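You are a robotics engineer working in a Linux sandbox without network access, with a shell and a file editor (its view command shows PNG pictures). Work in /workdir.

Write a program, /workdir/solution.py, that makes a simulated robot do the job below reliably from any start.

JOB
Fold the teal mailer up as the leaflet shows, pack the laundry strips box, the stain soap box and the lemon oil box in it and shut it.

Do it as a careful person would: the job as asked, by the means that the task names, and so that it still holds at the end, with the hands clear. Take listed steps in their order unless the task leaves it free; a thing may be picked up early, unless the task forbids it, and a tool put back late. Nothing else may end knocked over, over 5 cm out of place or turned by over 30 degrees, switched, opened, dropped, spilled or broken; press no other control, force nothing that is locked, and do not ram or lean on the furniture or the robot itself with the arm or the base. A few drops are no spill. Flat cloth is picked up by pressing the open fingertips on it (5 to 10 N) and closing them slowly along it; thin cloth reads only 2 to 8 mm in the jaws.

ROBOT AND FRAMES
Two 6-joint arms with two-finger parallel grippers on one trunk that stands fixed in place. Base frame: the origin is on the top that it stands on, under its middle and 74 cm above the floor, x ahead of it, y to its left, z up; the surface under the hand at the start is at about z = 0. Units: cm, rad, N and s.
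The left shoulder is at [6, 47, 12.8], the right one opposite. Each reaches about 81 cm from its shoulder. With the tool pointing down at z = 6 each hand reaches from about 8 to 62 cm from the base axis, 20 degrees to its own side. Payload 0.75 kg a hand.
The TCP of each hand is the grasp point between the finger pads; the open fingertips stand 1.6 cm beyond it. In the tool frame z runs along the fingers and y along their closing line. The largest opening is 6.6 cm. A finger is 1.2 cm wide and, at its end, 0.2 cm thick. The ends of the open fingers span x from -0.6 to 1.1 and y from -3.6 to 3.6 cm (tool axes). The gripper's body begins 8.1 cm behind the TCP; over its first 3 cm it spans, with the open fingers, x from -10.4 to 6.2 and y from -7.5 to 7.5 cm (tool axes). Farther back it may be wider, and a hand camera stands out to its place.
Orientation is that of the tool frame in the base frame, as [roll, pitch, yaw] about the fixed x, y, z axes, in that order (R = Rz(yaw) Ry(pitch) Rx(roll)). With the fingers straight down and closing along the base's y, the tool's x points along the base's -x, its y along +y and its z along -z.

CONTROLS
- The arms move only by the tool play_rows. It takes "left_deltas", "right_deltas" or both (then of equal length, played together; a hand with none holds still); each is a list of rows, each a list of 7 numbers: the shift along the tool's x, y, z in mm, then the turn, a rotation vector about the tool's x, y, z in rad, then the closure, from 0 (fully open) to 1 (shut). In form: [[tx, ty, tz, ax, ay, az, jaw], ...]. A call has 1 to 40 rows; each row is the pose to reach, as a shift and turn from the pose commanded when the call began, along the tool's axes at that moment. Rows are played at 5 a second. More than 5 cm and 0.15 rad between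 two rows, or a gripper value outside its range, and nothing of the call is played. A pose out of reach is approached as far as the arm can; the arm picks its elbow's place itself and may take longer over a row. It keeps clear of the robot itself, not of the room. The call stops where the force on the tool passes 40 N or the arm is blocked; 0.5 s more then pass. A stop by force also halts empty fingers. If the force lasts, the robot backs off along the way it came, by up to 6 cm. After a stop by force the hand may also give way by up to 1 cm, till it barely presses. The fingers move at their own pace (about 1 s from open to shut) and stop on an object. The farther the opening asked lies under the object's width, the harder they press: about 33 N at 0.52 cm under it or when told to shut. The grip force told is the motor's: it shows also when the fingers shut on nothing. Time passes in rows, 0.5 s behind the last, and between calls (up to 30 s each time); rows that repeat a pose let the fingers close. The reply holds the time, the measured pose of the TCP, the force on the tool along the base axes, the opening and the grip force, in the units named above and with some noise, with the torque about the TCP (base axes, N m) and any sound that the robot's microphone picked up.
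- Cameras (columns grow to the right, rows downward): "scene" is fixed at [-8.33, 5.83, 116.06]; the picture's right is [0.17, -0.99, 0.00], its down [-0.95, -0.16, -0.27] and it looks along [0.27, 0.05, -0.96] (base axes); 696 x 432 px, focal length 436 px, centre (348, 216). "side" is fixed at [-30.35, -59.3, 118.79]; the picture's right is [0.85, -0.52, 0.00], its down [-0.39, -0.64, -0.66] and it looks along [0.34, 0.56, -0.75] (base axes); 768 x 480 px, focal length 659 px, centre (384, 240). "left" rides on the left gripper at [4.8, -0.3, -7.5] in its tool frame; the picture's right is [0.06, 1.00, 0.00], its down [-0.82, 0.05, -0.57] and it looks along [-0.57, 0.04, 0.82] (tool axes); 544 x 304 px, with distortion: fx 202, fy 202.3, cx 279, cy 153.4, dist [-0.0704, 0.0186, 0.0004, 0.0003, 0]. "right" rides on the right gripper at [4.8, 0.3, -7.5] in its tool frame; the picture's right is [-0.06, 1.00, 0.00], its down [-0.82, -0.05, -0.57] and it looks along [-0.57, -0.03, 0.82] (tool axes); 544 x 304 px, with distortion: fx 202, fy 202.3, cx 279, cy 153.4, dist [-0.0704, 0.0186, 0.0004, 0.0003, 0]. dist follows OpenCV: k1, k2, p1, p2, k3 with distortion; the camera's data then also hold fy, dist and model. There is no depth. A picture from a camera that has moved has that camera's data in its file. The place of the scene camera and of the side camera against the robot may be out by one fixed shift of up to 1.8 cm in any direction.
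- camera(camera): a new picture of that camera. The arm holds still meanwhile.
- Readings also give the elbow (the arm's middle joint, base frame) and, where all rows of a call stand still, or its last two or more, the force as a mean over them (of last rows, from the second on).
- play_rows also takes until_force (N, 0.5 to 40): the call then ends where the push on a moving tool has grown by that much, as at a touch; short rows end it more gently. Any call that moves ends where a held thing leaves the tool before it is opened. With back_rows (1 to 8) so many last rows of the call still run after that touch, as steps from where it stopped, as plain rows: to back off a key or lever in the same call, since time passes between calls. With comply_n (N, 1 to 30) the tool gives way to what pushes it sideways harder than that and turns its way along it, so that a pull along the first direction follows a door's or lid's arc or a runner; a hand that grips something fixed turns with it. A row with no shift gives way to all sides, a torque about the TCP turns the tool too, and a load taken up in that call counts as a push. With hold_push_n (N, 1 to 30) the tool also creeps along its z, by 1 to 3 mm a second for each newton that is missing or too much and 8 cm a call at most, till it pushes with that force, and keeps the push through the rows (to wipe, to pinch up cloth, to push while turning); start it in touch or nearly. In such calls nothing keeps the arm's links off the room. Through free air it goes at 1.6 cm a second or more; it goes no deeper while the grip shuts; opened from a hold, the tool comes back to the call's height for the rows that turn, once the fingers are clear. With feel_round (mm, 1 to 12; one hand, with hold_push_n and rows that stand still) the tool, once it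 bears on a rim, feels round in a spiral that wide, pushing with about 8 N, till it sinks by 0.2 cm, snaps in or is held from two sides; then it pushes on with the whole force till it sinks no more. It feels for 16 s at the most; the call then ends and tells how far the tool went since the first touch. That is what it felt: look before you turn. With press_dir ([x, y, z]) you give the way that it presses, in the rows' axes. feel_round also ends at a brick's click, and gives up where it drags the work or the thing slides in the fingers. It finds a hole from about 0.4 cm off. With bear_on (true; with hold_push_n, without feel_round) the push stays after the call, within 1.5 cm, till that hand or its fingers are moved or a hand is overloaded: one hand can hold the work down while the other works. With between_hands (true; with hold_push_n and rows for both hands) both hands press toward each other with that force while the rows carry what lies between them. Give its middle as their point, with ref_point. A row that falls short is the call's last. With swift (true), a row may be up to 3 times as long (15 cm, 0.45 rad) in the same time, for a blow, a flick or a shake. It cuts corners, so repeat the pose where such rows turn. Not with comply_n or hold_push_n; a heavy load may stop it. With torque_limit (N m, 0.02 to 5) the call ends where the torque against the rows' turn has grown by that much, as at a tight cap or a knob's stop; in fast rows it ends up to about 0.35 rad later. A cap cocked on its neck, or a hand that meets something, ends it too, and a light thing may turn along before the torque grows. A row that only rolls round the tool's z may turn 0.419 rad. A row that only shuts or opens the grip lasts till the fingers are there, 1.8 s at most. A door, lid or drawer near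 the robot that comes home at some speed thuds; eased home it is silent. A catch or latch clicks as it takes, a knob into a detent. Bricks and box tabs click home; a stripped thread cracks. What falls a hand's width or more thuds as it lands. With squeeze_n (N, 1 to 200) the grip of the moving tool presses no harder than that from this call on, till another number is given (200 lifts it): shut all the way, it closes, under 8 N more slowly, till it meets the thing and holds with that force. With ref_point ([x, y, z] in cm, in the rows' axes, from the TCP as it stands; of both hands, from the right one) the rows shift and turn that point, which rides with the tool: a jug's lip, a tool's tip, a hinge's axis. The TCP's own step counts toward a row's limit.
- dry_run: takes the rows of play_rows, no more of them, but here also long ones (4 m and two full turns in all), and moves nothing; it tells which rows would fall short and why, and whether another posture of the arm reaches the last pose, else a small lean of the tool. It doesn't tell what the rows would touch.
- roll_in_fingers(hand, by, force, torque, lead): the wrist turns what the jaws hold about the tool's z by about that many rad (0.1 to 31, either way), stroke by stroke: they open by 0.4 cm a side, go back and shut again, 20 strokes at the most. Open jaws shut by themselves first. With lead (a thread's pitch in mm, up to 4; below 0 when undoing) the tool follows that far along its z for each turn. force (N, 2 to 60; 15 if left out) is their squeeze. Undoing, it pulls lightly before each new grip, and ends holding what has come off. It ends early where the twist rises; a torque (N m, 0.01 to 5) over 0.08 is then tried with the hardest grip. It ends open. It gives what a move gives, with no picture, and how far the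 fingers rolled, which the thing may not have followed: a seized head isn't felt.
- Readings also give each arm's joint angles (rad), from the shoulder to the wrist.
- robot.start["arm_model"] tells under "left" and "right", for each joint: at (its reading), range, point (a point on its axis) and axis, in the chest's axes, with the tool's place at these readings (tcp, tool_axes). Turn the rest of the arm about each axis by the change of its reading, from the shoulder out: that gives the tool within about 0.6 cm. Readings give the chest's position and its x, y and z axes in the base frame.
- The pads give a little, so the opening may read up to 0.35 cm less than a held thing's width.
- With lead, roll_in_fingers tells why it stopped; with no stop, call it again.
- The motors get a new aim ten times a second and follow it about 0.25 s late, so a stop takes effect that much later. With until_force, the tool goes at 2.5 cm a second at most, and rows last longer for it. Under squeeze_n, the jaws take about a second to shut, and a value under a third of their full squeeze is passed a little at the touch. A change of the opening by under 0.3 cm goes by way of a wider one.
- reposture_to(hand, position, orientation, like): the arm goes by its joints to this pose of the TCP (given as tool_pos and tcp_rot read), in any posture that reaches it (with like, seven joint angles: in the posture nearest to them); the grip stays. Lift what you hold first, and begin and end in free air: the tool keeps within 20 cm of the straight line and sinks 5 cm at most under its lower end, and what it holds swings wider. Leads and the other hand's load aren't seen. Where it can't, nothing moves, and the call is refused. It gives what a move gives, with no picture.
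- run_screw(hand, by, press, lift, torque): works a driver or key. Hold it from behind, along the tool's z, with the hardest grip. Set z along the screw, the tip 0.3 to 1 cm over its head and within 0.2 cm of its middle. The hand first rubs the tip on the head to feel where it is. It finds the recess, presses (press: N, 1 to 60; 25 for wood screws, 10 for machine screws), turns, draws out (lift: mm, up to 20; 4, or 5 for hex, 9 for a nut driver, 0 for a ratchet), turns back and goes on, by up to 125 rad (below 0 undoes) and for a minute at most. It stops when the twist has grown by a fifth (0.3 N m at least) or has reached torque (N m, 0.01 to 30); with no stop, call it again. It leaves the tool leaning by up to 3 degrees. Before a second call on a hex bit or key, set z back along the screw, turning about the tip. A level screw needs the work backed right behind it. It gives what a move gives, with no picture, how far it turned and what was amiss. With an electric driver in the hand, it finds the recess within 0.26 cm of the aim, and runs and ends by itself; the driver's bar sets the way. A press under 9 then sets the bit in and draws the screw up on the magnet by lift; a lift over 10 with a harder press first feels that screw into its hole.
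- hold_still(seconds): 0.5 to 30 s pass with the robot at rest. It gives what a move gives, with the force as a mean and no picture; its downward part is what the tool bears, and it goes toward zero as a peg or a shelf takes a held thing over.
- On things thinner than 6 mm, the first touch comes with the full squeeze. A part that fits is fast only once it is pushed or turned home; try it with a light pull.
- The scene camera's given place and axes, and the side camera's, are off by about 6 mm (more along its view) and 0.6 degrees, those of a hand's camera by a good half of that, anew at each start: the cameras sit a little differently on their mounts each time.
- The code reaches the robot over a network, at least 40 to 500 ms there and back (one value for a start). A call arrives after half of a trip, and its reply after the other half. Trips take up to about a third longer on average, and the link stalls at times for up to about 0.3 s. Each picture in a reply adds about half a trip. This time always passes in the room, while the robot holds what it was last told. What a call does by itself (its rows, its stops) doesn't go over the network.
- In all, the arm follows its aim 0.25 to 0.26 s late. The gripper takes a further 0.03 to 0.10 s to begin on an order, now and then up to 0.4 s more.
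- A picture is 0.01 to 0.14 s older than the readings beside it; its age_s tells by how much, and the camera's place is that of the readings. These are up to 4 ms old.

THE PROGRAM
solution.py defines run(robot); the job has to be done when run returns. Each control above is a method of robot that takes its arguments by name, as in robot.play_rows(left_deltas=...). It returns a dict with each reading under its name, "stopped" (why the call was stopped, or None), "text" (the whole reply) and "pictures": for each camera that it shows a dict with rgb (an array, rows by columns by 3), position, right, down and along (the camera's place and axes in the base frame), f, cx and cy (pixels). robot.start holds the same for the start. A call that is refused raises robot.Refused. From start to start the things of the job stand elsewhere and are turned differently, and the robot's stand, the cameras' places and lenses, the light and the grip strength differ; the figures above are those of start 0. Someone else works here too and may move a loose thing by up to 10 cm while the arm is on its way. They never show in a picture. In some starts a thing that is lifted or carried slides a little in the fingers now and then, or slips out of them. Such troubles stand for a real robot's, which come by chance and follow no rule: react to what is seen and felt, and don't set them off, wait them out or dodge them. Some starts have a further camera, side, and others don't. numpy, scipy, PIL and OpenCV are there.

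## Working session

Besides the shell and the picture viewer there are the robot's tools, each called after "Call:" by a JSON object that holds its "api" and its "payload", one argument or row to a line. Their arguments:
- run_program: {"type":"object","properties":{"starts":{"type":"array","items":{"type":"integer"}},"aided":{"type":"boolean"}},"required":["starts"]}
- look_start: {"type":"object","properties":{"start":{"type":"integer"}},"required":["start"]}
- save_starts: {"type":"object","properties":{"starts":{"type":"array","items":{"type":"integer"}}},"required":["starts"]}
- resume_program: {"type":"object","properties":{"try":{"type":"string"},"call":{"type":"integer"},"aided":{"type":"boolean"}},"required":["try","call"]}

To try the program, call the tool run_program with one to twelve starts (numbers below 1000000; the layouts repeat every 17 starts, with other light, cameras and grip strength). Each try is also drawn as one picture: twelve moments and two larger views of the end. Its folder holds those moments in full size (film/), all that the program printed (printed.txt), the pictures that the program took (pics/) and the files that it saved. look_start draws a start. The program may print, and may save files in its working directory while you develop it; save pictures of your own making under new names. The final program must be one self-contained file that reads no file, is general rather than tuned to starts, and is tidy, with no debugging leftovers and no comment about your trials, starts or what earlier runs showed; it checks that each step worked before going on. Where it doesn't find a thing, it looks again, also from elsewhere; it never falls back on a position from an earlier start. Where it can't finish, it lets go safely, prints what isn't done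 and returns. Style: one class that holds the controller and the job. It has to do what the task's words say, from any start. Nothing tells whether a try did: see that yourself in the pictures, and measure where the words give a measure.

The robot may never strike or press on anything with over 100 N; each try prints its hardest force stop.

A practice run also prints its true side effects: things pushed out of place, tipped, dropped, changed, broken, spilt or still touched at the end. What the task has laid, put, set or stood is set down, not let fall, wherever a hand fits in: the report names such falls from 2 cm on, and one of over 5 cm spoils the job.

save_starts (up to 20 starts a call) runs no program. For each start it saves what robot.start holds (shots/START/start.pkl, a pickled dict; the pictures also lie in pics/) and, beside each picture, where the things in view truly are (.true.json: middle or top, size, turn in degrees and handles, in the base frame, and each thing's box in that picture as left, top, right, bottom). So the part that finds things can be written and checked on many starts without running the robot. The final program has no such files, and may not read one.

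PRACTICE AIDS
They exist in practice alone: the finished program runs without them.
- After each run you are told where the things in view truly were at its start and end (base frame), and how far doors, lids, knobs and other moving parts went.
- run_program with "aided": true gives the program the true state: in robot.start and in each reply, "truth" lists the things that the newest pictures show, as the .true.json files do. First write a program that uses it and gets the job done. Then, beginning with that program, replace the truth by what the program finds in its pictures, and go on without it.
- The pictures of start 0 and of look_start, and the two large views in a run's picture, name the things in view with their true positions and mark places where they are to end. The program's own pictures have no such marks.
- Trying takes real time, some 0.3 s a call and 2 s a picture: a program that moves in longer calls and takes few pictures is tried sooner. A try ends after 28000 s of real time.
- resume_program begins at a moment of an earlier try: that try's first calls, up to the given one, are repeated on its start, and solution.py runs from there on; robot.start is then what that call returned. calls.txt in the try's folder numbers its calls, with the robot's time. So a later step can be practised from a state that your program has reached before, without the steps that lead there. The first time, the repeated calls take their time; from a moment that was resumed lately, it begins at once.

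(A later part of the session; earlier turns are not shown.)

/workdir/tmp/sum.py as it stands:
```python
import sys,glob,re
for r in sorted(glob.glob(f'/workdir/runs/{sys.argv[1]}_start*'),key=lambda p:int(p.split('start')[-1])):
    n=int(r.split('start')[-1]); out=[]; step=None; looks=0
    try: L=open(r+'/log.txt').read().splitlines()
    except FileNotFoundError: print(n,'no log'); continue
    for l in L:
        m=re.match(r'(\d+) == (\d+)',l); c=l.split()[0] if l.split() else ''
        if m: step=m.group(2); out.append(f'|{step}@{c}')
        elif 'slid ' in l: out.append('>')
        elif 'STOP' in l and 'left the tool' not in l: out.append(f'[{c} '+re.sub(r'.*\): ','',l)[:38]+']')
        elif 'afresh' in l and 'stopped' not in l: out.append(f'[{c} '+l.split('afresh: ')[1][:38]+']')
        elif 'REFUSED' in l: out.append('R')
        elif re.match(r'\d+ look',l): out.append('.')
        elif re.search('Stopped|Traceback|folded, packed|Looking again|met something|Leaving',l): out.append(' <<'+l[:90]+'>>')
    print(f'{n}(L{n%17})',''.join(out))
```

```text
truly, parts that move: teal mailer tuck flap turns from 90 (shut) to 0 (open) degrees: -0 at the start, -0.1 to 128.7 on the way, 88.5 at the end; teal mailer right lid wing turns from 90 (shut) to 0 (open) degrees: 0 at the start, 0 to 172 on the way, 92.3 at the end; teal mailer lid turns from 90 (shut) to 0 (open) degrees: -0 at the start, -0.1 to 91.1 on the way, 91 at the end; teal mailer right inner wall turns from 90 (shut) to 0 (open) degrees: 0 at the start, -0.1 to 109.6 on the way, 98.4 at the end; teal mailer right wall top turns from 90 (shut) to 0 (open) degrees: 0 at the start, -0.1 to 81.9 on the way, 80.9 at the end; teal mailer right back ear turns from 90 (shut) to 0 (open) degrees: 0 at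 the start, 0 to 144.3 on the way, 89.6 at the end; teal mailer left lid wing turns from 90 (shut) to 0 (open) degrees: 0 at the start, 0 to 172 on the way, 93.8 at the end; teal mailer right outer wall turns from 90 (shut) to 0 (open) degrees: 0 at the start, -0.9 to 90.3 on the way, 89.7 at the end

start 45: the program ran to its end; ended at 973 s after 694 calls; force stops 0; side effects: none; picture: runs/089_start45/film.png
truly, at the start (base frame, cm): teal mailer middle [4.9, 18.8, 0.2], turned -85.0 degrees; laundry strips box middle [18.1, -20.0, 1.7], turned -95.0 degrees; teal mailer inside top [5.3, 18.9, 0.3], turned -85.0 degrees; stain soap box middle [9.0, -19.1, 1.8], turned -95.0 degrees; lemon oil box middle [0.6, -18.3, 1.8], turned -95.0 degrees; teal mailer tuck flap middle [33.9, 21.6, 0.2], turned to -0.0 degrees (shut 90.0, open 0.0); teal mailer lid middle [24.5, 20.7, 0.2], turned to -0.0 degrees (shut 90.0, open 0.0); teal mailer right lid wing middle [25.7, 8.9, 0.2], turned to 0.0 degrees (shut 90.0, open 0.0); teal mailer left lid wing middle [23.4, 32.5, 0.2], turned to 0.0 degrees (shut 90.0, open 0.0); teal mailer back wall middle [14.8, 19.8, 0.2], turned to -0.0 degrees (shut 90.0, open 0.0); teal mailer right back ear middle [15.8, 6.9, 0.2], turned to 0.0 degrees (shut 90.0, open 0.0); small black board middle [9.3, -19.1, 0.5], turned -95.0 degrees; teal mailer left back ear middle [13.4, 32.6, 0.2], turned to 0.0 degrees (shut 90.0, open 0.0); teal mailer right inner wall middle [6.9, -2.7, 0.2], turned to 0.0 degrees (shut 90.0, open 0.0); leaflet middle [55.6, 46.4, 13.3], turned -93.0 degrees; teal mailer right wall top middle [6.5, 1.1, 0.2], turned to 0.0 degrees (shut 90.0, open 0.0)
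truly, at the end (base frame, cm): teal mailer middle [28.2, -1.9, 0.2], turned -61.0 degrees; laundry strips box middle [31.7, -6.4, 1.1], turned 29.0 degrees; teal mailer inside top [28.6, -1.7, 0.3], turned -61.0 degrees; stain soap box middle [26.2, 3.3, 1.2], turned 28.0 degrees; lemon oil box middle [28.8, -1.5, 1.2], turned 29.0 degrees; teal mailer left wall top middle [23.4, 6.9, 7.3], turned to 80.0 degrees (shut 90.0, open 0.0); teal mailer left front ear middle [20.0, 5.0, 3.9], turned to 89.5 degrees (shut 90.0, open 0.0); teal mailer left outer wall middle [23.2, 7.2, 3.7], turned to 89.7 degrees (shut 90.0, open 0.0); teal mailer left inner wall middle [23.5, 6.6, 3.9], turned to 99.4 degrees (shut 90.0, open 0.0); teal mailer left lid wing middle [24.4, 6.5, 4.3], turned to 92.1 degrees (shut 90.0, open 0.0); teal mailer left back ear middle [26.7, 8.7, 3.8], turned to 89.5 degrees (shut 90.0, open 0.0); teal mailer right wall top middle [33.0, -10.6, 7.3], turned to 82.5 degrees (shut 90.0, open 0.0); teal mailer right front ear middle [29.6, -12.5, 3.9], turned to 89.5 degrees (shut 90.0, open 0.0); teal mailer front wall middle [22.3, -5.1, 3.7], turned to 84.0 degrees (shut 90.0, open 0.0); teal mailer tuck flap middle [23.1, -4.7, 3.6], turned to 82.7 degrees (shut 90.0, open 0.0); teal mailer lid middle [28.8, -1.5, 7.0], turned to 96.3 degrees (shut 90.0, open 0.0)
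truly, parts that move: teal mailer tuck flap turns from 90 (shut) to 0 (open) degrees: -0 at the start, -0 to 126.9 on the way, 82.7 at the end; teal mailer lid turns from 90 (shut) to 0 (open) degrees: -0 at the start, -0 to 96.3 on the way, 96.3 at the end; teal mailer right lid wing turns from 90 (shut) to 0 (open) degrees: 0 at the start, 0 to 172 on the way, 91 at the end; teal mailer left lid wing turns from 90 (shut) to 0 (open) degrees: 0 at the start, 0 to 172 on the way, 92.1 at the end; teal mailer back wall turns from 90 (shut) to 0 (open) degrees: -0 at the start, -0.1 to 90.6 on the way, 85.8 at the end; teal mailer right back ear turns from 90 (shut) to 0 (open) degrees: 0 at the start, 0 to 142.9 on the way, 89.5 at the end; teal mailer left back ear turns from 90 (shut) to 0 (open) degrees: 0 at the start, 0 to 132.2 on the way, 89.5 at the end; teal mailer right inner wall turns from 90 (shut) to 0 (open) degrees: 0 at the start, 0 to 101.1 on the way, 96.9 at the end

start 49: the program ran to its end; ended at 1403 s after 824 calls; force stops 0; side effects: none; picture: runs/089_start49/film.png
truly, at the start (base frame, cm): teal mailer middle [2.5, 20.1, 0.2], turned -87.0 degrees; laundry strips box middle [5.3, -25.3, 1.7], turned 106.0 degrees; teal mailer inside top [2.9, 20.2, 0.3], turned -87.0 degrees; stain soap box middle [14.1, -22.9, 1.8], turned 106.0 degrees; lemon oil box middle [22.3, -20.6, 1.8], turned 106.0 degrees; teal mailer right lid wing middle [22.9, 9.3, 0.2], turned to 0.0 degrees (shut 90.0, open 0.0); teal mailer tuck flap middle [31.6, 21.6, 0.2], turned to -0.0 degrees (shut 90.0, open 0.0); teal mailer lid middle [22.2, 21.1, 0.2], turned to -0.0 degrees (shut 90.0, open 0.0); small black board middle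 [13.8, -23.0, 0.5], turned 106.0 degrees; teal mailer right back ear middle [12.9, 7.8, 0.2], turned to 0.0 degrees (shut 90.0, open 0.0); teal mailer back wall middle [12.4, 20.6, 0.2], turned to -0.0 degrees (shut 90.0, open 0.0); teal mailer left lid wing middle [21.6, 33.0, 0.2], turned to 0.0 degrees (shut 90.0, open 0.0); teal mailer right outer wall middle [3.2, 6.3, 0.2], turned to 0.0 degrees (shut 90.0, open 0.0); teal mailer left back ear middle [11.6, 33.5, 0.2], turned to 0.0 degrees (shut 90.0, open 0.0); teal mailer right inner wall middle [3.6, -1.4, 0.2], turned to 0.0 degrees (shut 90.0, open 0.0)
truly, at the end (base frame, cm): teal mailer middle [37.9, 7.4, 0.2], turned -60.0 degrees; laundry strips box middle [41.1, 3.2, 1.1], turned -149.0 degrees; teal mailer inside top [38.3, 7.6, 0.3], turned -60.0 degrees; stain soap box middle [35.4, 12.8, 1.2], turned -150.0 degrees; lemon oil box middle [38.1, 7.9, 1.2], turned -150.0 degrees; teal mailer left wall top middle [32.8, 16.0, 7.3], turned to 82.3 degrees (shut 90.0, open 0.0); teal mailer left front ear middle [29.7, 14.1, 3.7], turned to 89.6 degrees (shut 90.0, open 0.0); teal mailer right wall top middle [43.0, -1.3, 7.3], turned to 81.9 degrees (shut 90.0, open 0.0); teal mailer left lid wing middle [33.4, 15.2, 4.4], turned to 92.8 degrees (shut 90.0, open 0.0); teal mailer left inner wall middle [33.0, 15.7, 3.8], turned to 97.1 degrees (shut 90.0, open 0.0); teal mailer left outer wall middle [32.7, 16.3, 3.7], turned to 89.7 degrees (shut 90.0, open 0.0); teal mailer right front ear middle [39.8, -3.1, 3.7], turned to 89.6 degrees (shut 90.0, open 0.0); teal mailer front wall middle [32.3, 4.0, 3.7], turned to 87.5 degrees (shut 90.0, open 0.0); teal mailer tuck flap middle [32.6, 4.2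, 3.6], turned to 88.6 degrees (shut 90.0, open 0.0); teal mailer lid middle [37.9, 7.4, 7.0], turned to 91.0 degrees (shut 90.0, open 0.0); teal mailer right lid wing middle [42.6, -0.4, 4.4], turned to 92.5 degrees (shut 90.0, open 0.0)
truly, parts that move: teal mailer right lid wing turns from 90 (shut) to 0 (open) degrees: 0 at the start, -1.6 to 172 on the way, 92.5 at the end; teal mailer tuck flap turns from 90 (shut) to 0 (open) degrees: -0 at the start, -0 to 127 on the way, 88.6 at the end; teal mailer lid turns from 90 (shut) to 0 (open) degrees: -0 at the start, -0 to 91.1 on the way, 91 at the end; teal mailer right back ear turns from 90 (shut) to 0 (open) degrees: 0 at the start, 0 to 148.9 on the way, 89.6 at the end; teal mailer back wall turns from 90 (shut) to 0 (open) degrees: -0 at the start, -0.1 to 91.1 on the way, 91.1 at the end; teal mailer left lid wing turns from 90 (shut) to 0 (open) degrees: 0 at the start, 0 to 172 on the way, 92.8 at the end; teal mailer right outer wall turns from 90 (shut) to 0 (open) degrees: 0 at the start, 0 to 90.3 on the way, 89.7 at the end; teal mailer left back ear turns from 90 (shut) to 0 (open) degrees: 0 at the start, 0 to 148.2 on the way, 89.6 at the end

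start 50: the program ran to its end; ended at 1165 s after 843 calls; force stops 0; side effects: none; picture: runs/089_start50/film.png
truly, at the start (base frame, cm): teal mailer middle [-0.1, 24.9, 0.2], turned -74.0 degrees; laundry strips box middle [13.5, -20.8, 1.7], turned 85.0 degrees; teal mailer inside top [0.3, 25.0, 0.3], turned -74.0 degrees; stain soap box middle [22.5, -21.6, 1.8], turned 85.0 degrees; lemon oil box middle [31.0, -22.4, 1.8], turned 85.0 degrees; teal mailer right lid wing middle [22.2, 18.8, 0.2], turned to 0.0 degrees (shut 90.0, open 0.0); small black board middle [22.2, -21.6, 0.5], turned 85.0 degrees; teal mailer tuck flap middle [28.0, 32.7, 0.2], turned to -0.0 degrees (shut 90.0, open 0.0); teal mailer right back ear middle [12.8, 15.1, 0.2], turned to 0.0 degrees (shut 90.0, open 0.0); teal mailer lid middle [18.9, 30.2, 0.2], turned to -0.0 degrees (shut 90.0, open 0.0); teal mailer back wall middle [9.5, 27.6, 0.2], turned to -0.0 degrees (shut 90.0, open 0.0); teal mailer right inner wall middle [5.7, 4.1, 0.2], turned to 0.0 degrees (shut 90.0, open 0.0); teal mailer right outer wall middle [3.6, 11.5, 0.2], turned to 0.0 degrees (shut 90.0, open 0.0); teal mailer left lid wing middle [15.8, 41.7, 0.2], turned to 0.0 degrees (shut 90.0, open 0.0); teal mailer right front ear middle [-6.1, 9.9, 0.2], turned to -0.0 degrees (shut 90.0, open 0.0)
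truly, at the end (base frame, cm): teal mailer middle [31.2, 5.7, 0.2], turned -76.0 degrees; laundry strips box middle [33.0, 1.0, 1.1], turned -164.0 degrees; teal mailer inside top [31.5, 5.8, 0.3], turned -76.0 degrees; stain soap box middle [30.3, 11.5, 1.2], turned -165.0 degrees; lemon oil box middle [31.5, 6.2, 1.2], turned -164.0 degrees; teal mailer left wall top middle [28.7, 15.5, 7.3], turned to 82.4 degrees (shut 90.0, open 0.0); teal mailer right wall top middle [33.6, -4.0, 7.3], turned to 83.0 degrees (shut 90.0, open 0.0); teal mailer left front ear middle [25.1, 14.5, 3.7], turned to 89.6 degrees (shut 90.0, open 0.0); teal mailer right front ear middle [30.1, -4.9, 3.7], turned to 89.6 degrees (shut 90.0, open 0.0); teal mailer left lid wing middle [29.1, 14.6, 4.4], turned to 92.0 degrees (shut 90.0, open 0.0); teal mailer left inner wall middle [28.8, 15.1, 3.8], turned to 97.0 degrees (shut 90.0, open 0.0); teal mailer left outer wall middle [28.6, 15.8, 3.7], turned to 89.7 degrees (shut 90.0, open 0.0); teal mailer right lid wing middle [33.6, -3.0, 4.4], turned to 92.1 degrees (shut 90.0, open 0.0); teal mailer right inner wall middle [33.5, -3.6, 3.8], turned to 96.3 degrees (shut 90.0, open 0.0); teal mailer right outer wall middle [33.7, -4.3, 3.7], turned to 89.6 degrees (shut 90.0, open 0.0); teal mailer lid middle [31.3, 5.8, 7.0], turned to 92.0 degrees (shut 90.0, open 0.0)
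truly, parts that move: teal mailer right lid wing turns from 90 (shut) to 0 (open) degrees: 0 at the start, 0 to 172 on the way, 92.1 at the end; teal mailer tuck flap turns from 90 (shut) to 0 (open) degrees: -0 at the start, -0 to 128.5 on the way, 87.6 at the end; teal mailer right back ear turns from 90 (shut) to 0 (open) degrees: 0 at the start, 0 to 146.3 on the way, 89.6 at the end; teal mailer lid turns from 90 (shut) to 0 (open) degrees: -0 at the start, -0 to 92 on the way, 92 at the end; teal mailer back wall turns from 90 (shut) to 0 (open) degrees: -0 at the start, -0.1 to 91.1 on the way, 90.2 at the end; teal mailer right inner wall turns from 90 (shut) to 0 (open) degrees: 0 at the start, -0.1 to 101.1 on the way, 96.3 at the end; teal mailer right outer wall turns from 90 (shut) to 0 (open) degrees: 0 at the start, -0.1 to 90.3 on the way, 89.6 at the end; teal mailer left lid wing turns from 90 (shut) to 0 (open) degrees: 0 at the start, 0 to 172 on the way, 92 at the end

start 57: the program ran to its end; ended at 1259 s after 740 calls; force stops 0; side effects: none; picture: runs/089_start57/film.png
truly, at the start (base frame, cm): teal mailer middle [3.7, 18.8, 0.2], turned -95.0 degrees; laundry strips box middle [25.3, -28.4, 1.7], turned 179.0 degrees; teal mailer inside top [4.1, 18.8, 0.3], turned -95.0 degrees; stain soap box middle [25.6, -19.3, 1.8], turned 179.0 degrees; lemon oil box middle [25.8, -10.8, 1.8], turned 179.0 degrees; teal mailer tuck flap middle [32.7, 16.1, 0.2], turned to -0.0 degrees (shut 90.0, open 0.0); small black board middle [25.6, -19.6, 0.5], turned 179.0 degrees; teal mailer lid middle [23.3, 17.0, 0.2], turned to -0.0 degrees (shut 90.0, open 0.0); teal mailer left lid wing middle [24.5, 28.8, 0.2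], turned to 0.0 degrees (shut 90.0, open 0.0); teal mailer right lid wing middle [22.3, 5.1, 0.2], turned to 0.0 degrees (shut 90.0, open 0.0); teal mailer back wall middle [13.6, 17.9, 0.2], turned to -0.0 degrees (shut 90.0, open 0.0); teal mailer left back ear middle [14.6, 30.7, 0.2], turned to 0.0 degrees (shut 90.0, open 0.0); teal mailer right back ear middle [12.3, 5.1, 0.2], turned to 0.0 degrees (shut 90.0, open 0.0); teal mailer left outer wall middle [5.0, 32.6, 0.2], turned to 0.0 degrees (shut 90.0, open 0.0); teal mailer left wall top middle [5.3, 36.5, 0.2], turned to 0.0 degrees (shut 90.0, open 0.0); teal mailer right outer wall middle [2.4, 5.0, 0.2], turned to 0.0 degrees (shut 90.0, open 0.0)
truly, at the end (base frame, cm): teal mailer middle [40.7, -2.6, 0.2], turned -46.0 degrees; laundry strips box middle [44.9, -5.8, 1.1], turned 45.0 degrees; teal mailer inside top [40.9, -2.3, 0.3], turned -46.0 degrees; stain soap box middle [37.3, 1.5, 1.2], turned 45.0 degrees; lemon oil box middle [40.9, -2.1, 1.2], turned -134.0 degrees; teal mailer front wall middle [35.8, -7.3, 3.7], turned to 83.8 degrees (shut 90.0, open 0.0); teal mailer tuck flap middle [36.4, -6.7, 3.6], turned to 83.5 degrees (shut 90.0, open 0.0); teal mailer lid middle [41.1, -2.2, 7.0], turned to 95.6 degrees (shut 90.0, open 0.0); small black board middle [25.6, -19.6, 0.5], turned 179.0 degrees; teal mailer right wall top middle [47.6, -9.8, 7.4], turned to 73.5 degrees (shut 90.0, open 0.0); teal mailer left wall top middle [33.7, 4.6, 7.3], turned to 75.8 degrees (shut 90.0, open 0.0); teal mailer right front ear middle [44.8, -12.5, 3.9], turned to 89.6 degrees (shut 90.0, open 0.0); teal mailer left front ear middle [30.9, 1.8, 3.9], turned to 89.6 degrees (shut 90.0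, open 0.0); teal mailer right lid wing middle [47.4, -8.7, 4.3], turned to 92.4 degrees (shut 90.0, open 0.0); teal mailer right inner wall middle [47.4, -9.5, 3.9], turned to 105.7 degrees (shut 90.0, open 0.0); teal mailer left lid wing middle [34.8, 4.3, 4.3], turned to 92.8 degrees (shut 90.0, open 0.0)
truly, parts that move: teal mailer tuck flap turns from 90 (shut) to 0 (open) degrees: -0 at the start, -0 to 128.1 on the way, 83.5 at the end; teal mailer lid turns from 90 (shut) to 0 (open) degrees: -0 at the start, -0 to 95.6 on the way, 95.6 at the end; teal mailer left lid wing turns from 90 (shut) to 0 (open) degrees: 0 at the start, 0 to 172 on the way, 92.8 at the end; teal mailer right lid wing turns from 90 (shut) to 0 (open) degrees: 0 at the start, 0 to 172 on the way, 92.4 at the end; teal mailer back wall turns from 90 (shut) to 0 (open) degrees: -0 at the start, -0.1 to 86.5 on the way, 86.5 at the end; teal mailer left back ear turns from 90 (shut) to 0 (open) degrees: 0 at the start, 0 to 141.2 on the way, 89.6 at the end; teal mailer right back ear turns from 90 (shut) to 0 (open) degrees: 0 at the start, 0 to 147.2 on the way, 89.6 at the end; teal mailer left outer wall turns from 90 (shut) to 0 (open) degrees: 0 at the start, -0.1 to 90.3 on the way, 89.7 at the end

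start 59: the program ran to its end; ended at 1364 s after 800 calls; force stops 2, the hardest at 40 N; side effects: none; picture: runs/089_start59/film.png
truly, at the start (base frame, cm): teal mailer middle [8.5, 25.8, 0.2], turned -61.0 degrees; laundry strips box middle [10.3, -20.3, 1.7], turned 50.0 degrees; teal mailer inside top [8.9, 26.0, 0.3], turned -61.0 degrees; stain soap box middle [17.3, -26.1, 1.8], turned 50.0 degrees; lemon oil box middle [23.9, -31.6, 1.8], turned 50.0 degrees; small black board middle [17.1, -25.9, 0.5], turned 50.0 degrees; teal mailer right back ear middle [23.4, 19.4, 0.2], turned to 0.0 degrees (shut 90.0, open 0.0); teal mailer right lid wing middle [31.6, 25.2, 0.2], turned to 0.0 degrees (shut 90.0, open 0.0); teal mailer right inner wall middle [19.1, 7.0, 0.2], turned to 0.0 degrees (shut 90.0, open 0.0); teal mailer right wall top middle [17.2, 10.3, 0.2], turned to 0.0 degrees (shut 90.0, open 0.0); teal mailer right outer wall middle [15.3, 13.7, 0.2], turned to 0.0 degrees (shut 90.0, open 0.0); teal mailer lid middle [25.7, 35.5, 0.2], turned to -0.0 degrees (shut 90.0, open 0.0); teal mailer back wall middle [17.2, 30.7, 0.2], turned to -0.0 degrees (shut 90.0, open 0.0); teal mailer tuck flap middle [34.0, 40.1, 0.2], turned to -0.0 degrees (shut 90.0, open 0.0); teal mailer right front ear middle [6.3, 9.8, 0.2], turned to -0.0 degrees (shut 90.0, open 0.0); teal mailer front wall middle [-0.1, 21.0, 0.2], turned to 0.0 degrees (shut 90.0, open 0.0)
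truly, at the end (base frame, cm): teal mailer middle [32.5, -7.6, 0.2], turned -121.0 degrees; laundry strips box middle [30.3, -12.2, 1.1], turned 149.0 degrees; teal mailer inside top [32.9, -7.8, 0.3], turned -121.0 degrees; stain soap box middle [35.8, -2.9, 1.2], turned 149.0 degrees; lemon oil box middle [33.1, -7.5, 1.2], turned 150.0 degrees; teal mailer right wall top middle [27.4, -16.2, 7.3], turned to 81.4 degrees (shut 90.0, open 0.0); teal mailer right front ear middle [24.1, -14.2, 3.8], turned to 89.5 degrees (shut 90.0, open 0.0); teal mailer left wall top middle [37.6, 1.0, 7.3], turned to 79.9 degrees (shut 90.0, open 0.0); teal mailer left front ear middle [34.3, 3.0, 3.8], turned to 89.5 degrees (shut 90.0, open 0.0); teal mailer right lid wing middle [28.3, -15.6, 4.3], turned to 92.4 degrees (shut 90.0, open 0.0); teal mailer right inner wall middle [27.6, -15.9, 3.9], turned to 97.9 degrees (shut 90.0, open 0.0); teal mailer right outer wall middle [27.2, -16.5, 3.7], turned to 89.6 degrees (shut 90.0, open 0.0); teal mailer front wall middle [26.7, -4.1, 3.7], turned to 84.4 degrees (shut 90.0, open 0.0); teal mailer tuck flap middle [27.4, -4.5, 3.6], turned to 85.0 degrees (shut 90.0, open 0.0); teal mailer lid middle [32.9, -7.8, 7.0], turned to 94.2 degrees (shut 90.0, open 0.0); teal mailer left lid wing middle [37.5, -0.1, 4.4], turned to 93.9 degrees (shut 90.0, open 0.0)
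truly, parts that move: teal mailer right back ear turns from 90 (shut) to 0 (open) degrees: 0 at the start, 0 to 147 on the way, 89.6 at the end; teal mailer right lid wing turns from 90 (shut) to 0 (open) degrees: 0 at the start, -0.1 to 172 on the way, 92.4 at the end; teal mailer right inner wall turns from 90 (shut) to 0 (open) degrees: 0 at the start, -0.1 to 107.9 on the way, 97.9 at the end; teal mailer right wall top turns from 90 (shut) to 0 (open) degrees: 0 at the start, -0.1 to 82.6 on the way, 81.4 at the end; teal mailer right outer wall turns from 90 (shut) to 0 (open) degrees: 0 at the start, 0 to 90.3 on the way, 89.6 at the end; teal mailer lid turns from 90 (shut) to 0 (open) degrees: -0 at the start, -0.1 to 94.2 on the way, 94.2 at the end; teal mailer back wall turns from 90 (shut) to 0 (open) degrees: -0 at the start, -0.1 to 90.9 on the way, 87.9 at the end; teal mailer tuck flap turns from 90 (shut) to 0 (open) degrees: -0 at the start, -0 to 128.6 on the way, 85 at the end

start 64: the program ran to its end; ended at 1443 s after 800 calls; force stops 1, the hardest at 40 N; side effects: none; picture: runs/089_start64/film.png
truly, at the start (base frame, cm): teal mailer middle [11.2, 21.4, 0.2], turned -81.0 degrees; laundry strips box middle [1.9, -29.4, 1.7], turned 99.0 degrees; teal mailer inside top [11.6, 21.5, 0.3], turned -81.0 degrees; stain soap box middle [10.9, -27.9, 1.8], turned 99.0 degrees; lemon oil box middle [19.3, -26.5, 1.8], turned 99.0 degrees; teal mailer right lid wing middle [32.6, 12.7, 0.2], turned to 0.0 degrees (shut 90.0, open 0.0); teal mailer right back ear middle [22.9, 10.2, 0.2], turned to 0.0 degrees (shut 90.0, open 0.0); teal mailer lid middle [30.8, 24.4, 0.2], turned to -0.0 degrees (shut 90.0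, open 0.0); teal mailer right inner wall middle [14.5, 0.1, 0.2], turned to 0.0 degrees (shut 90.0, open 0.0); teal mailer right wall top middle [13.9, 3.8, 0.2], turned to 0.0 degrees (shut 90.0, open 0.0); teal mailer right outer wall middle [13.3, 7.7, 0.2], turned to 0.0 degrees (shut 90.0, open 0.0); teal mailer tuck flap middle [40.1, 25.8, 0.2], turned to -0.0 degrees (shut 90.0, open 0.0); teal mailer back wall middle [21.1, 22.9, 0.2], turned to -0.0 degrees (shut 90.0, open 0.0); teal mailer right front ear middle [3.5, 7.2, 0.2], turned to -0.0 degrees (shut 90.0, open 0.0); teal mailer left lid wing middle [29.0, 36.1, 0.2], turned to 0.0 degrees (shut 90.0, open 0.0); small black board middle [10.6, -27.9, 0.5], turned 99.0 degrees
truly, at the end (base frame, cm): teal mailer middle [31.3, -6.9, 0.2], turned -115.0 degrees; laundry strips box middle [29.2, -12.3, 1.1], turned 157.0 degrees; teal mailer inside top [31.6, -7.0, 0.3], turned -115.0 degrees; stain soap box middle [34.1, -2.1, 1.2], turned 154.0 degrees; lemon oil box middle [31.7, -7.1, 1.2], turned 156.0 degrees; teal mailer right wall top middle [27.0, -15.9, 7.3], turned to 81.4 degrees (shut 90.0, open 0.0); teal mailer right lid wing middle [27.5, -15.1, 4.4], turned to 93.9 degrees (shut 90.0, open 0.0); teal mailer right inner wall middle [27.2, -15.6, 3.9], turned to 97.9 degrees (shut 90.0, open 0.0); teal mailer right outer wall middle [26.8, -16.2, 3.7], turned to 89.7 degrees (shut 90.0, open 0.0); teal mailer lid middle [31.3, -6.9, 7.0], turned to 91.0 degrees (shut 90.0, open 0.0); teal mailer right back ear middle [30.1, -17.4, 3.5], turned to 89.6 degrees (shut 90.0, open 0.0); teal mailer front wall middle [25.4, -4.1, 3.7], turned to 89.2 degrees (shut 90.0, open 0.0); teal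 mailer tuck flap middle [25.7, -4.2, 3.6], turned to 88.6 degrees (shut 90.0, open 0.0); teal mailer left wall top middle [35.5, 2.2, 7.3], turned to 80.6 degrees (shut 90.0, open 0.0); small black board middle [10.6, -28.0, 0.5], turned 99.0 degrees; teal mailer back wall middle [37.0, -9.6, 3.7], turned to 91.1 degrees (shut 90.0, open 0.0)
truly, parts that move: teal mailer right lid wing turns from 90 (shut) to 0 (open) degrees: 0 at the start, 0 to 172 on the way, 93.9 at the end; teal mailer right back ear turns from 90 (shut) to 0 (open) degrees: 0 at the start, 0 to 146.8 on the way, 89.6 at the end; teal mailer lid turns from 90 (shut) to 0 (open) degrees: -0 at the start, -0 to 91.1 on the way, 91 at the end; teal mailer right inner wall turns from 90 (shut) to 0 (open) degrees: 0 at the start, -0.1 to 109.3 on the way, 97.9 at the end; teal mailer right wall top turns from 90 (shut) to 0 (open) degrees: 0 at the start, -0.2 to 83.2 on the way, 81.4 at the end; teal mailer right outer wall turns from 90 (shut) to 0 (open) degrees: 0 at the start, 0 to 90.3 on the way, 89.7 at the end; teal mailer tuck flap turns from 90 (shut) to 0 (open) degrees: -0 at the start, -0 to 128.5 on the way, 88.6 at the end; teal mailer back wall turns from 90 (shut) to 0 (open) degrees: -0 at the start, -0.1 to 91.1 on the way, 91.1 at the end
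```

```bash
cd /workdir && python tmp/sum.py 089 2>&1 | cut -c1-220 | head -220
```

```text
34(L0) |0@0.>..|1@97.|2@133.>.>.|3@206.>..|4@281.>.|5@325.|6@351.>.|7@399.|8@425.>.|9@493.>.|10@550.|11@579.|12@608.|13@637.>.|14@687.>.|15@734.>[760 the mailer has moved]..>..|16@851.>. <<893 The mailer is folded, packe
35(L1) |0@0.>.>.>.>..|1@156.|2@193.>.|3@242.>.|4@289.|5@315.>.|6@360.>.|7@405.>.|8@450.>.|9@508.>.|10@568.|11@599.|12@629.|13@662.|14@694.>..|15@774.>.|16@829.>.>. <<894 The mailer is folded, packed and shut.>>
37(L3) |0@0.>.>..|1@124.|2@161.|3@193.>.|4@240.>.|5@284.>.|6@329.>.|7@375.>.|8@419.>.|9@477.>.|10@532.|11@561.|12@590.|13@619.>.|14@670.>.|15@717.>.|16@765.>. <<803 The mailer is folded, packed and shut.>>
38(L4) |0@0.>..|1@89.>.|2@147.>.>.|3@218.>.|4@267.>.|5@313.>.|6@359.>.|7@406.>.|8@450.>.|9@508.>.|10@563.|11@592.|12@621.|13@650.|14@680.>.|15@728.>..>.|16@829.>. <<864 The mailer is folded, packed and shut.>>
39(L5) |0@0.>..|1@78.|2@114.>.|3@164.>.|4@211.|5@237.>.|6@282.>.|7@327.>.|8@371.>.|9@432.>.|10@487.|11@516.>.|12@563.|13@592.>.|14@641.|15@669.>..>.|16@769.>. <<807 The mailer is folded, packed and shut.>>
45(L11) |0@0.>..|1@80.|2@119.|3@148.|4@177.|5@203.>.|6@248.>.|7@293.|8@319.>.|9@377.>.|10@440.|11@469.|12@500.|13@531.>.|14@579.>.|15@627.>.|16@674. <<694 The mailer is folded, packed and shut.>>
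48(L14) |0@0.>..|1@80.|2@118.|3@151.>.|4@199.|5@225.|6@251.>.|7@297.|8@323.>.|9@380.>.|10@435.|11@465.>R.|12@514.|13@543.>.|14@590..|15@648.>..|16@733.>. <<770 The mailer is folded, packed and shut.>>
49(L15) |0@0.>..|1@79.>.|2@136.>.|3@186.>.|4@234.|5@260.|6@286.>.|7@331.|8@357.>.|9@416.>.|10@475.|11@503.|12@532.|13@561.>.|14@609.>..|15@696.>..>.|16@803. <<824 The mailer is folded, packed and shut.>>
50(L16) |0@0.>.>..|1@98.|2@135.>.>.|3@204.>.|4@248.|5@274.>.|6@319.>.|7@365.>.|8@409.>.|9@467.>.|10@524[543 the mailer has moved]..|11@580.|12@609.|13@638.>.|14@686.>.|15@738..|16@800.>. <<843 The mailer is folded, packe
57(L6) |0@0.>..|1@90.|2@128.>.|3@178.>.|4@225.|5@251.|6@277.>.|7@322.|8@348.>.|9@414.>.|10@474.|11@502.|12@530.|13@559.>.|14@609.>.|15@655.>.|16@702.>. <<740 The mailer is folded, packed and shut.>>
59(L8) |0@0[35 the force on the tool passed its limit].[54 the force on the tool passed its limit]..>..|1@117.|2@155.>.>.|3@223.>.|4@272.|5@298.>.|6@343.>.|7@388.|8@414.>.|9@470.>.|10@529.|11@558.|12@587.|13@618.>.|14@66
64(L13) |0@0[34 the force on the tool passed its limit]..>.>..|1@112.|2@149.>.|3@199.|4@228.|5@254.>.|6@299.>.|7@344.|8@370.>.|9@430.>.|10@491.|11@522.|12@552.|13@581.>.|14@629.>.|15@680.>.|16@727.>.>.>. <<800 The mailer
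```

```bash
cd /workdir && for d in runs/089_*; do echo "$d: $(tail -n 2 $d/printed.txt | cut -c1-200 | tr '\n' '|')"; done
```

```text
runs/089_start34: 
runs/089_start35: 
runs/089_start37: 
runs/089_start38: 
runs/089_start39: 
runs/089_start45: 
runs/089_start48: 
runs/089_start49: 
runs/089_start50: 
runs/089_start57: 
runs/089_start59: 
runs/089_start64: 
```

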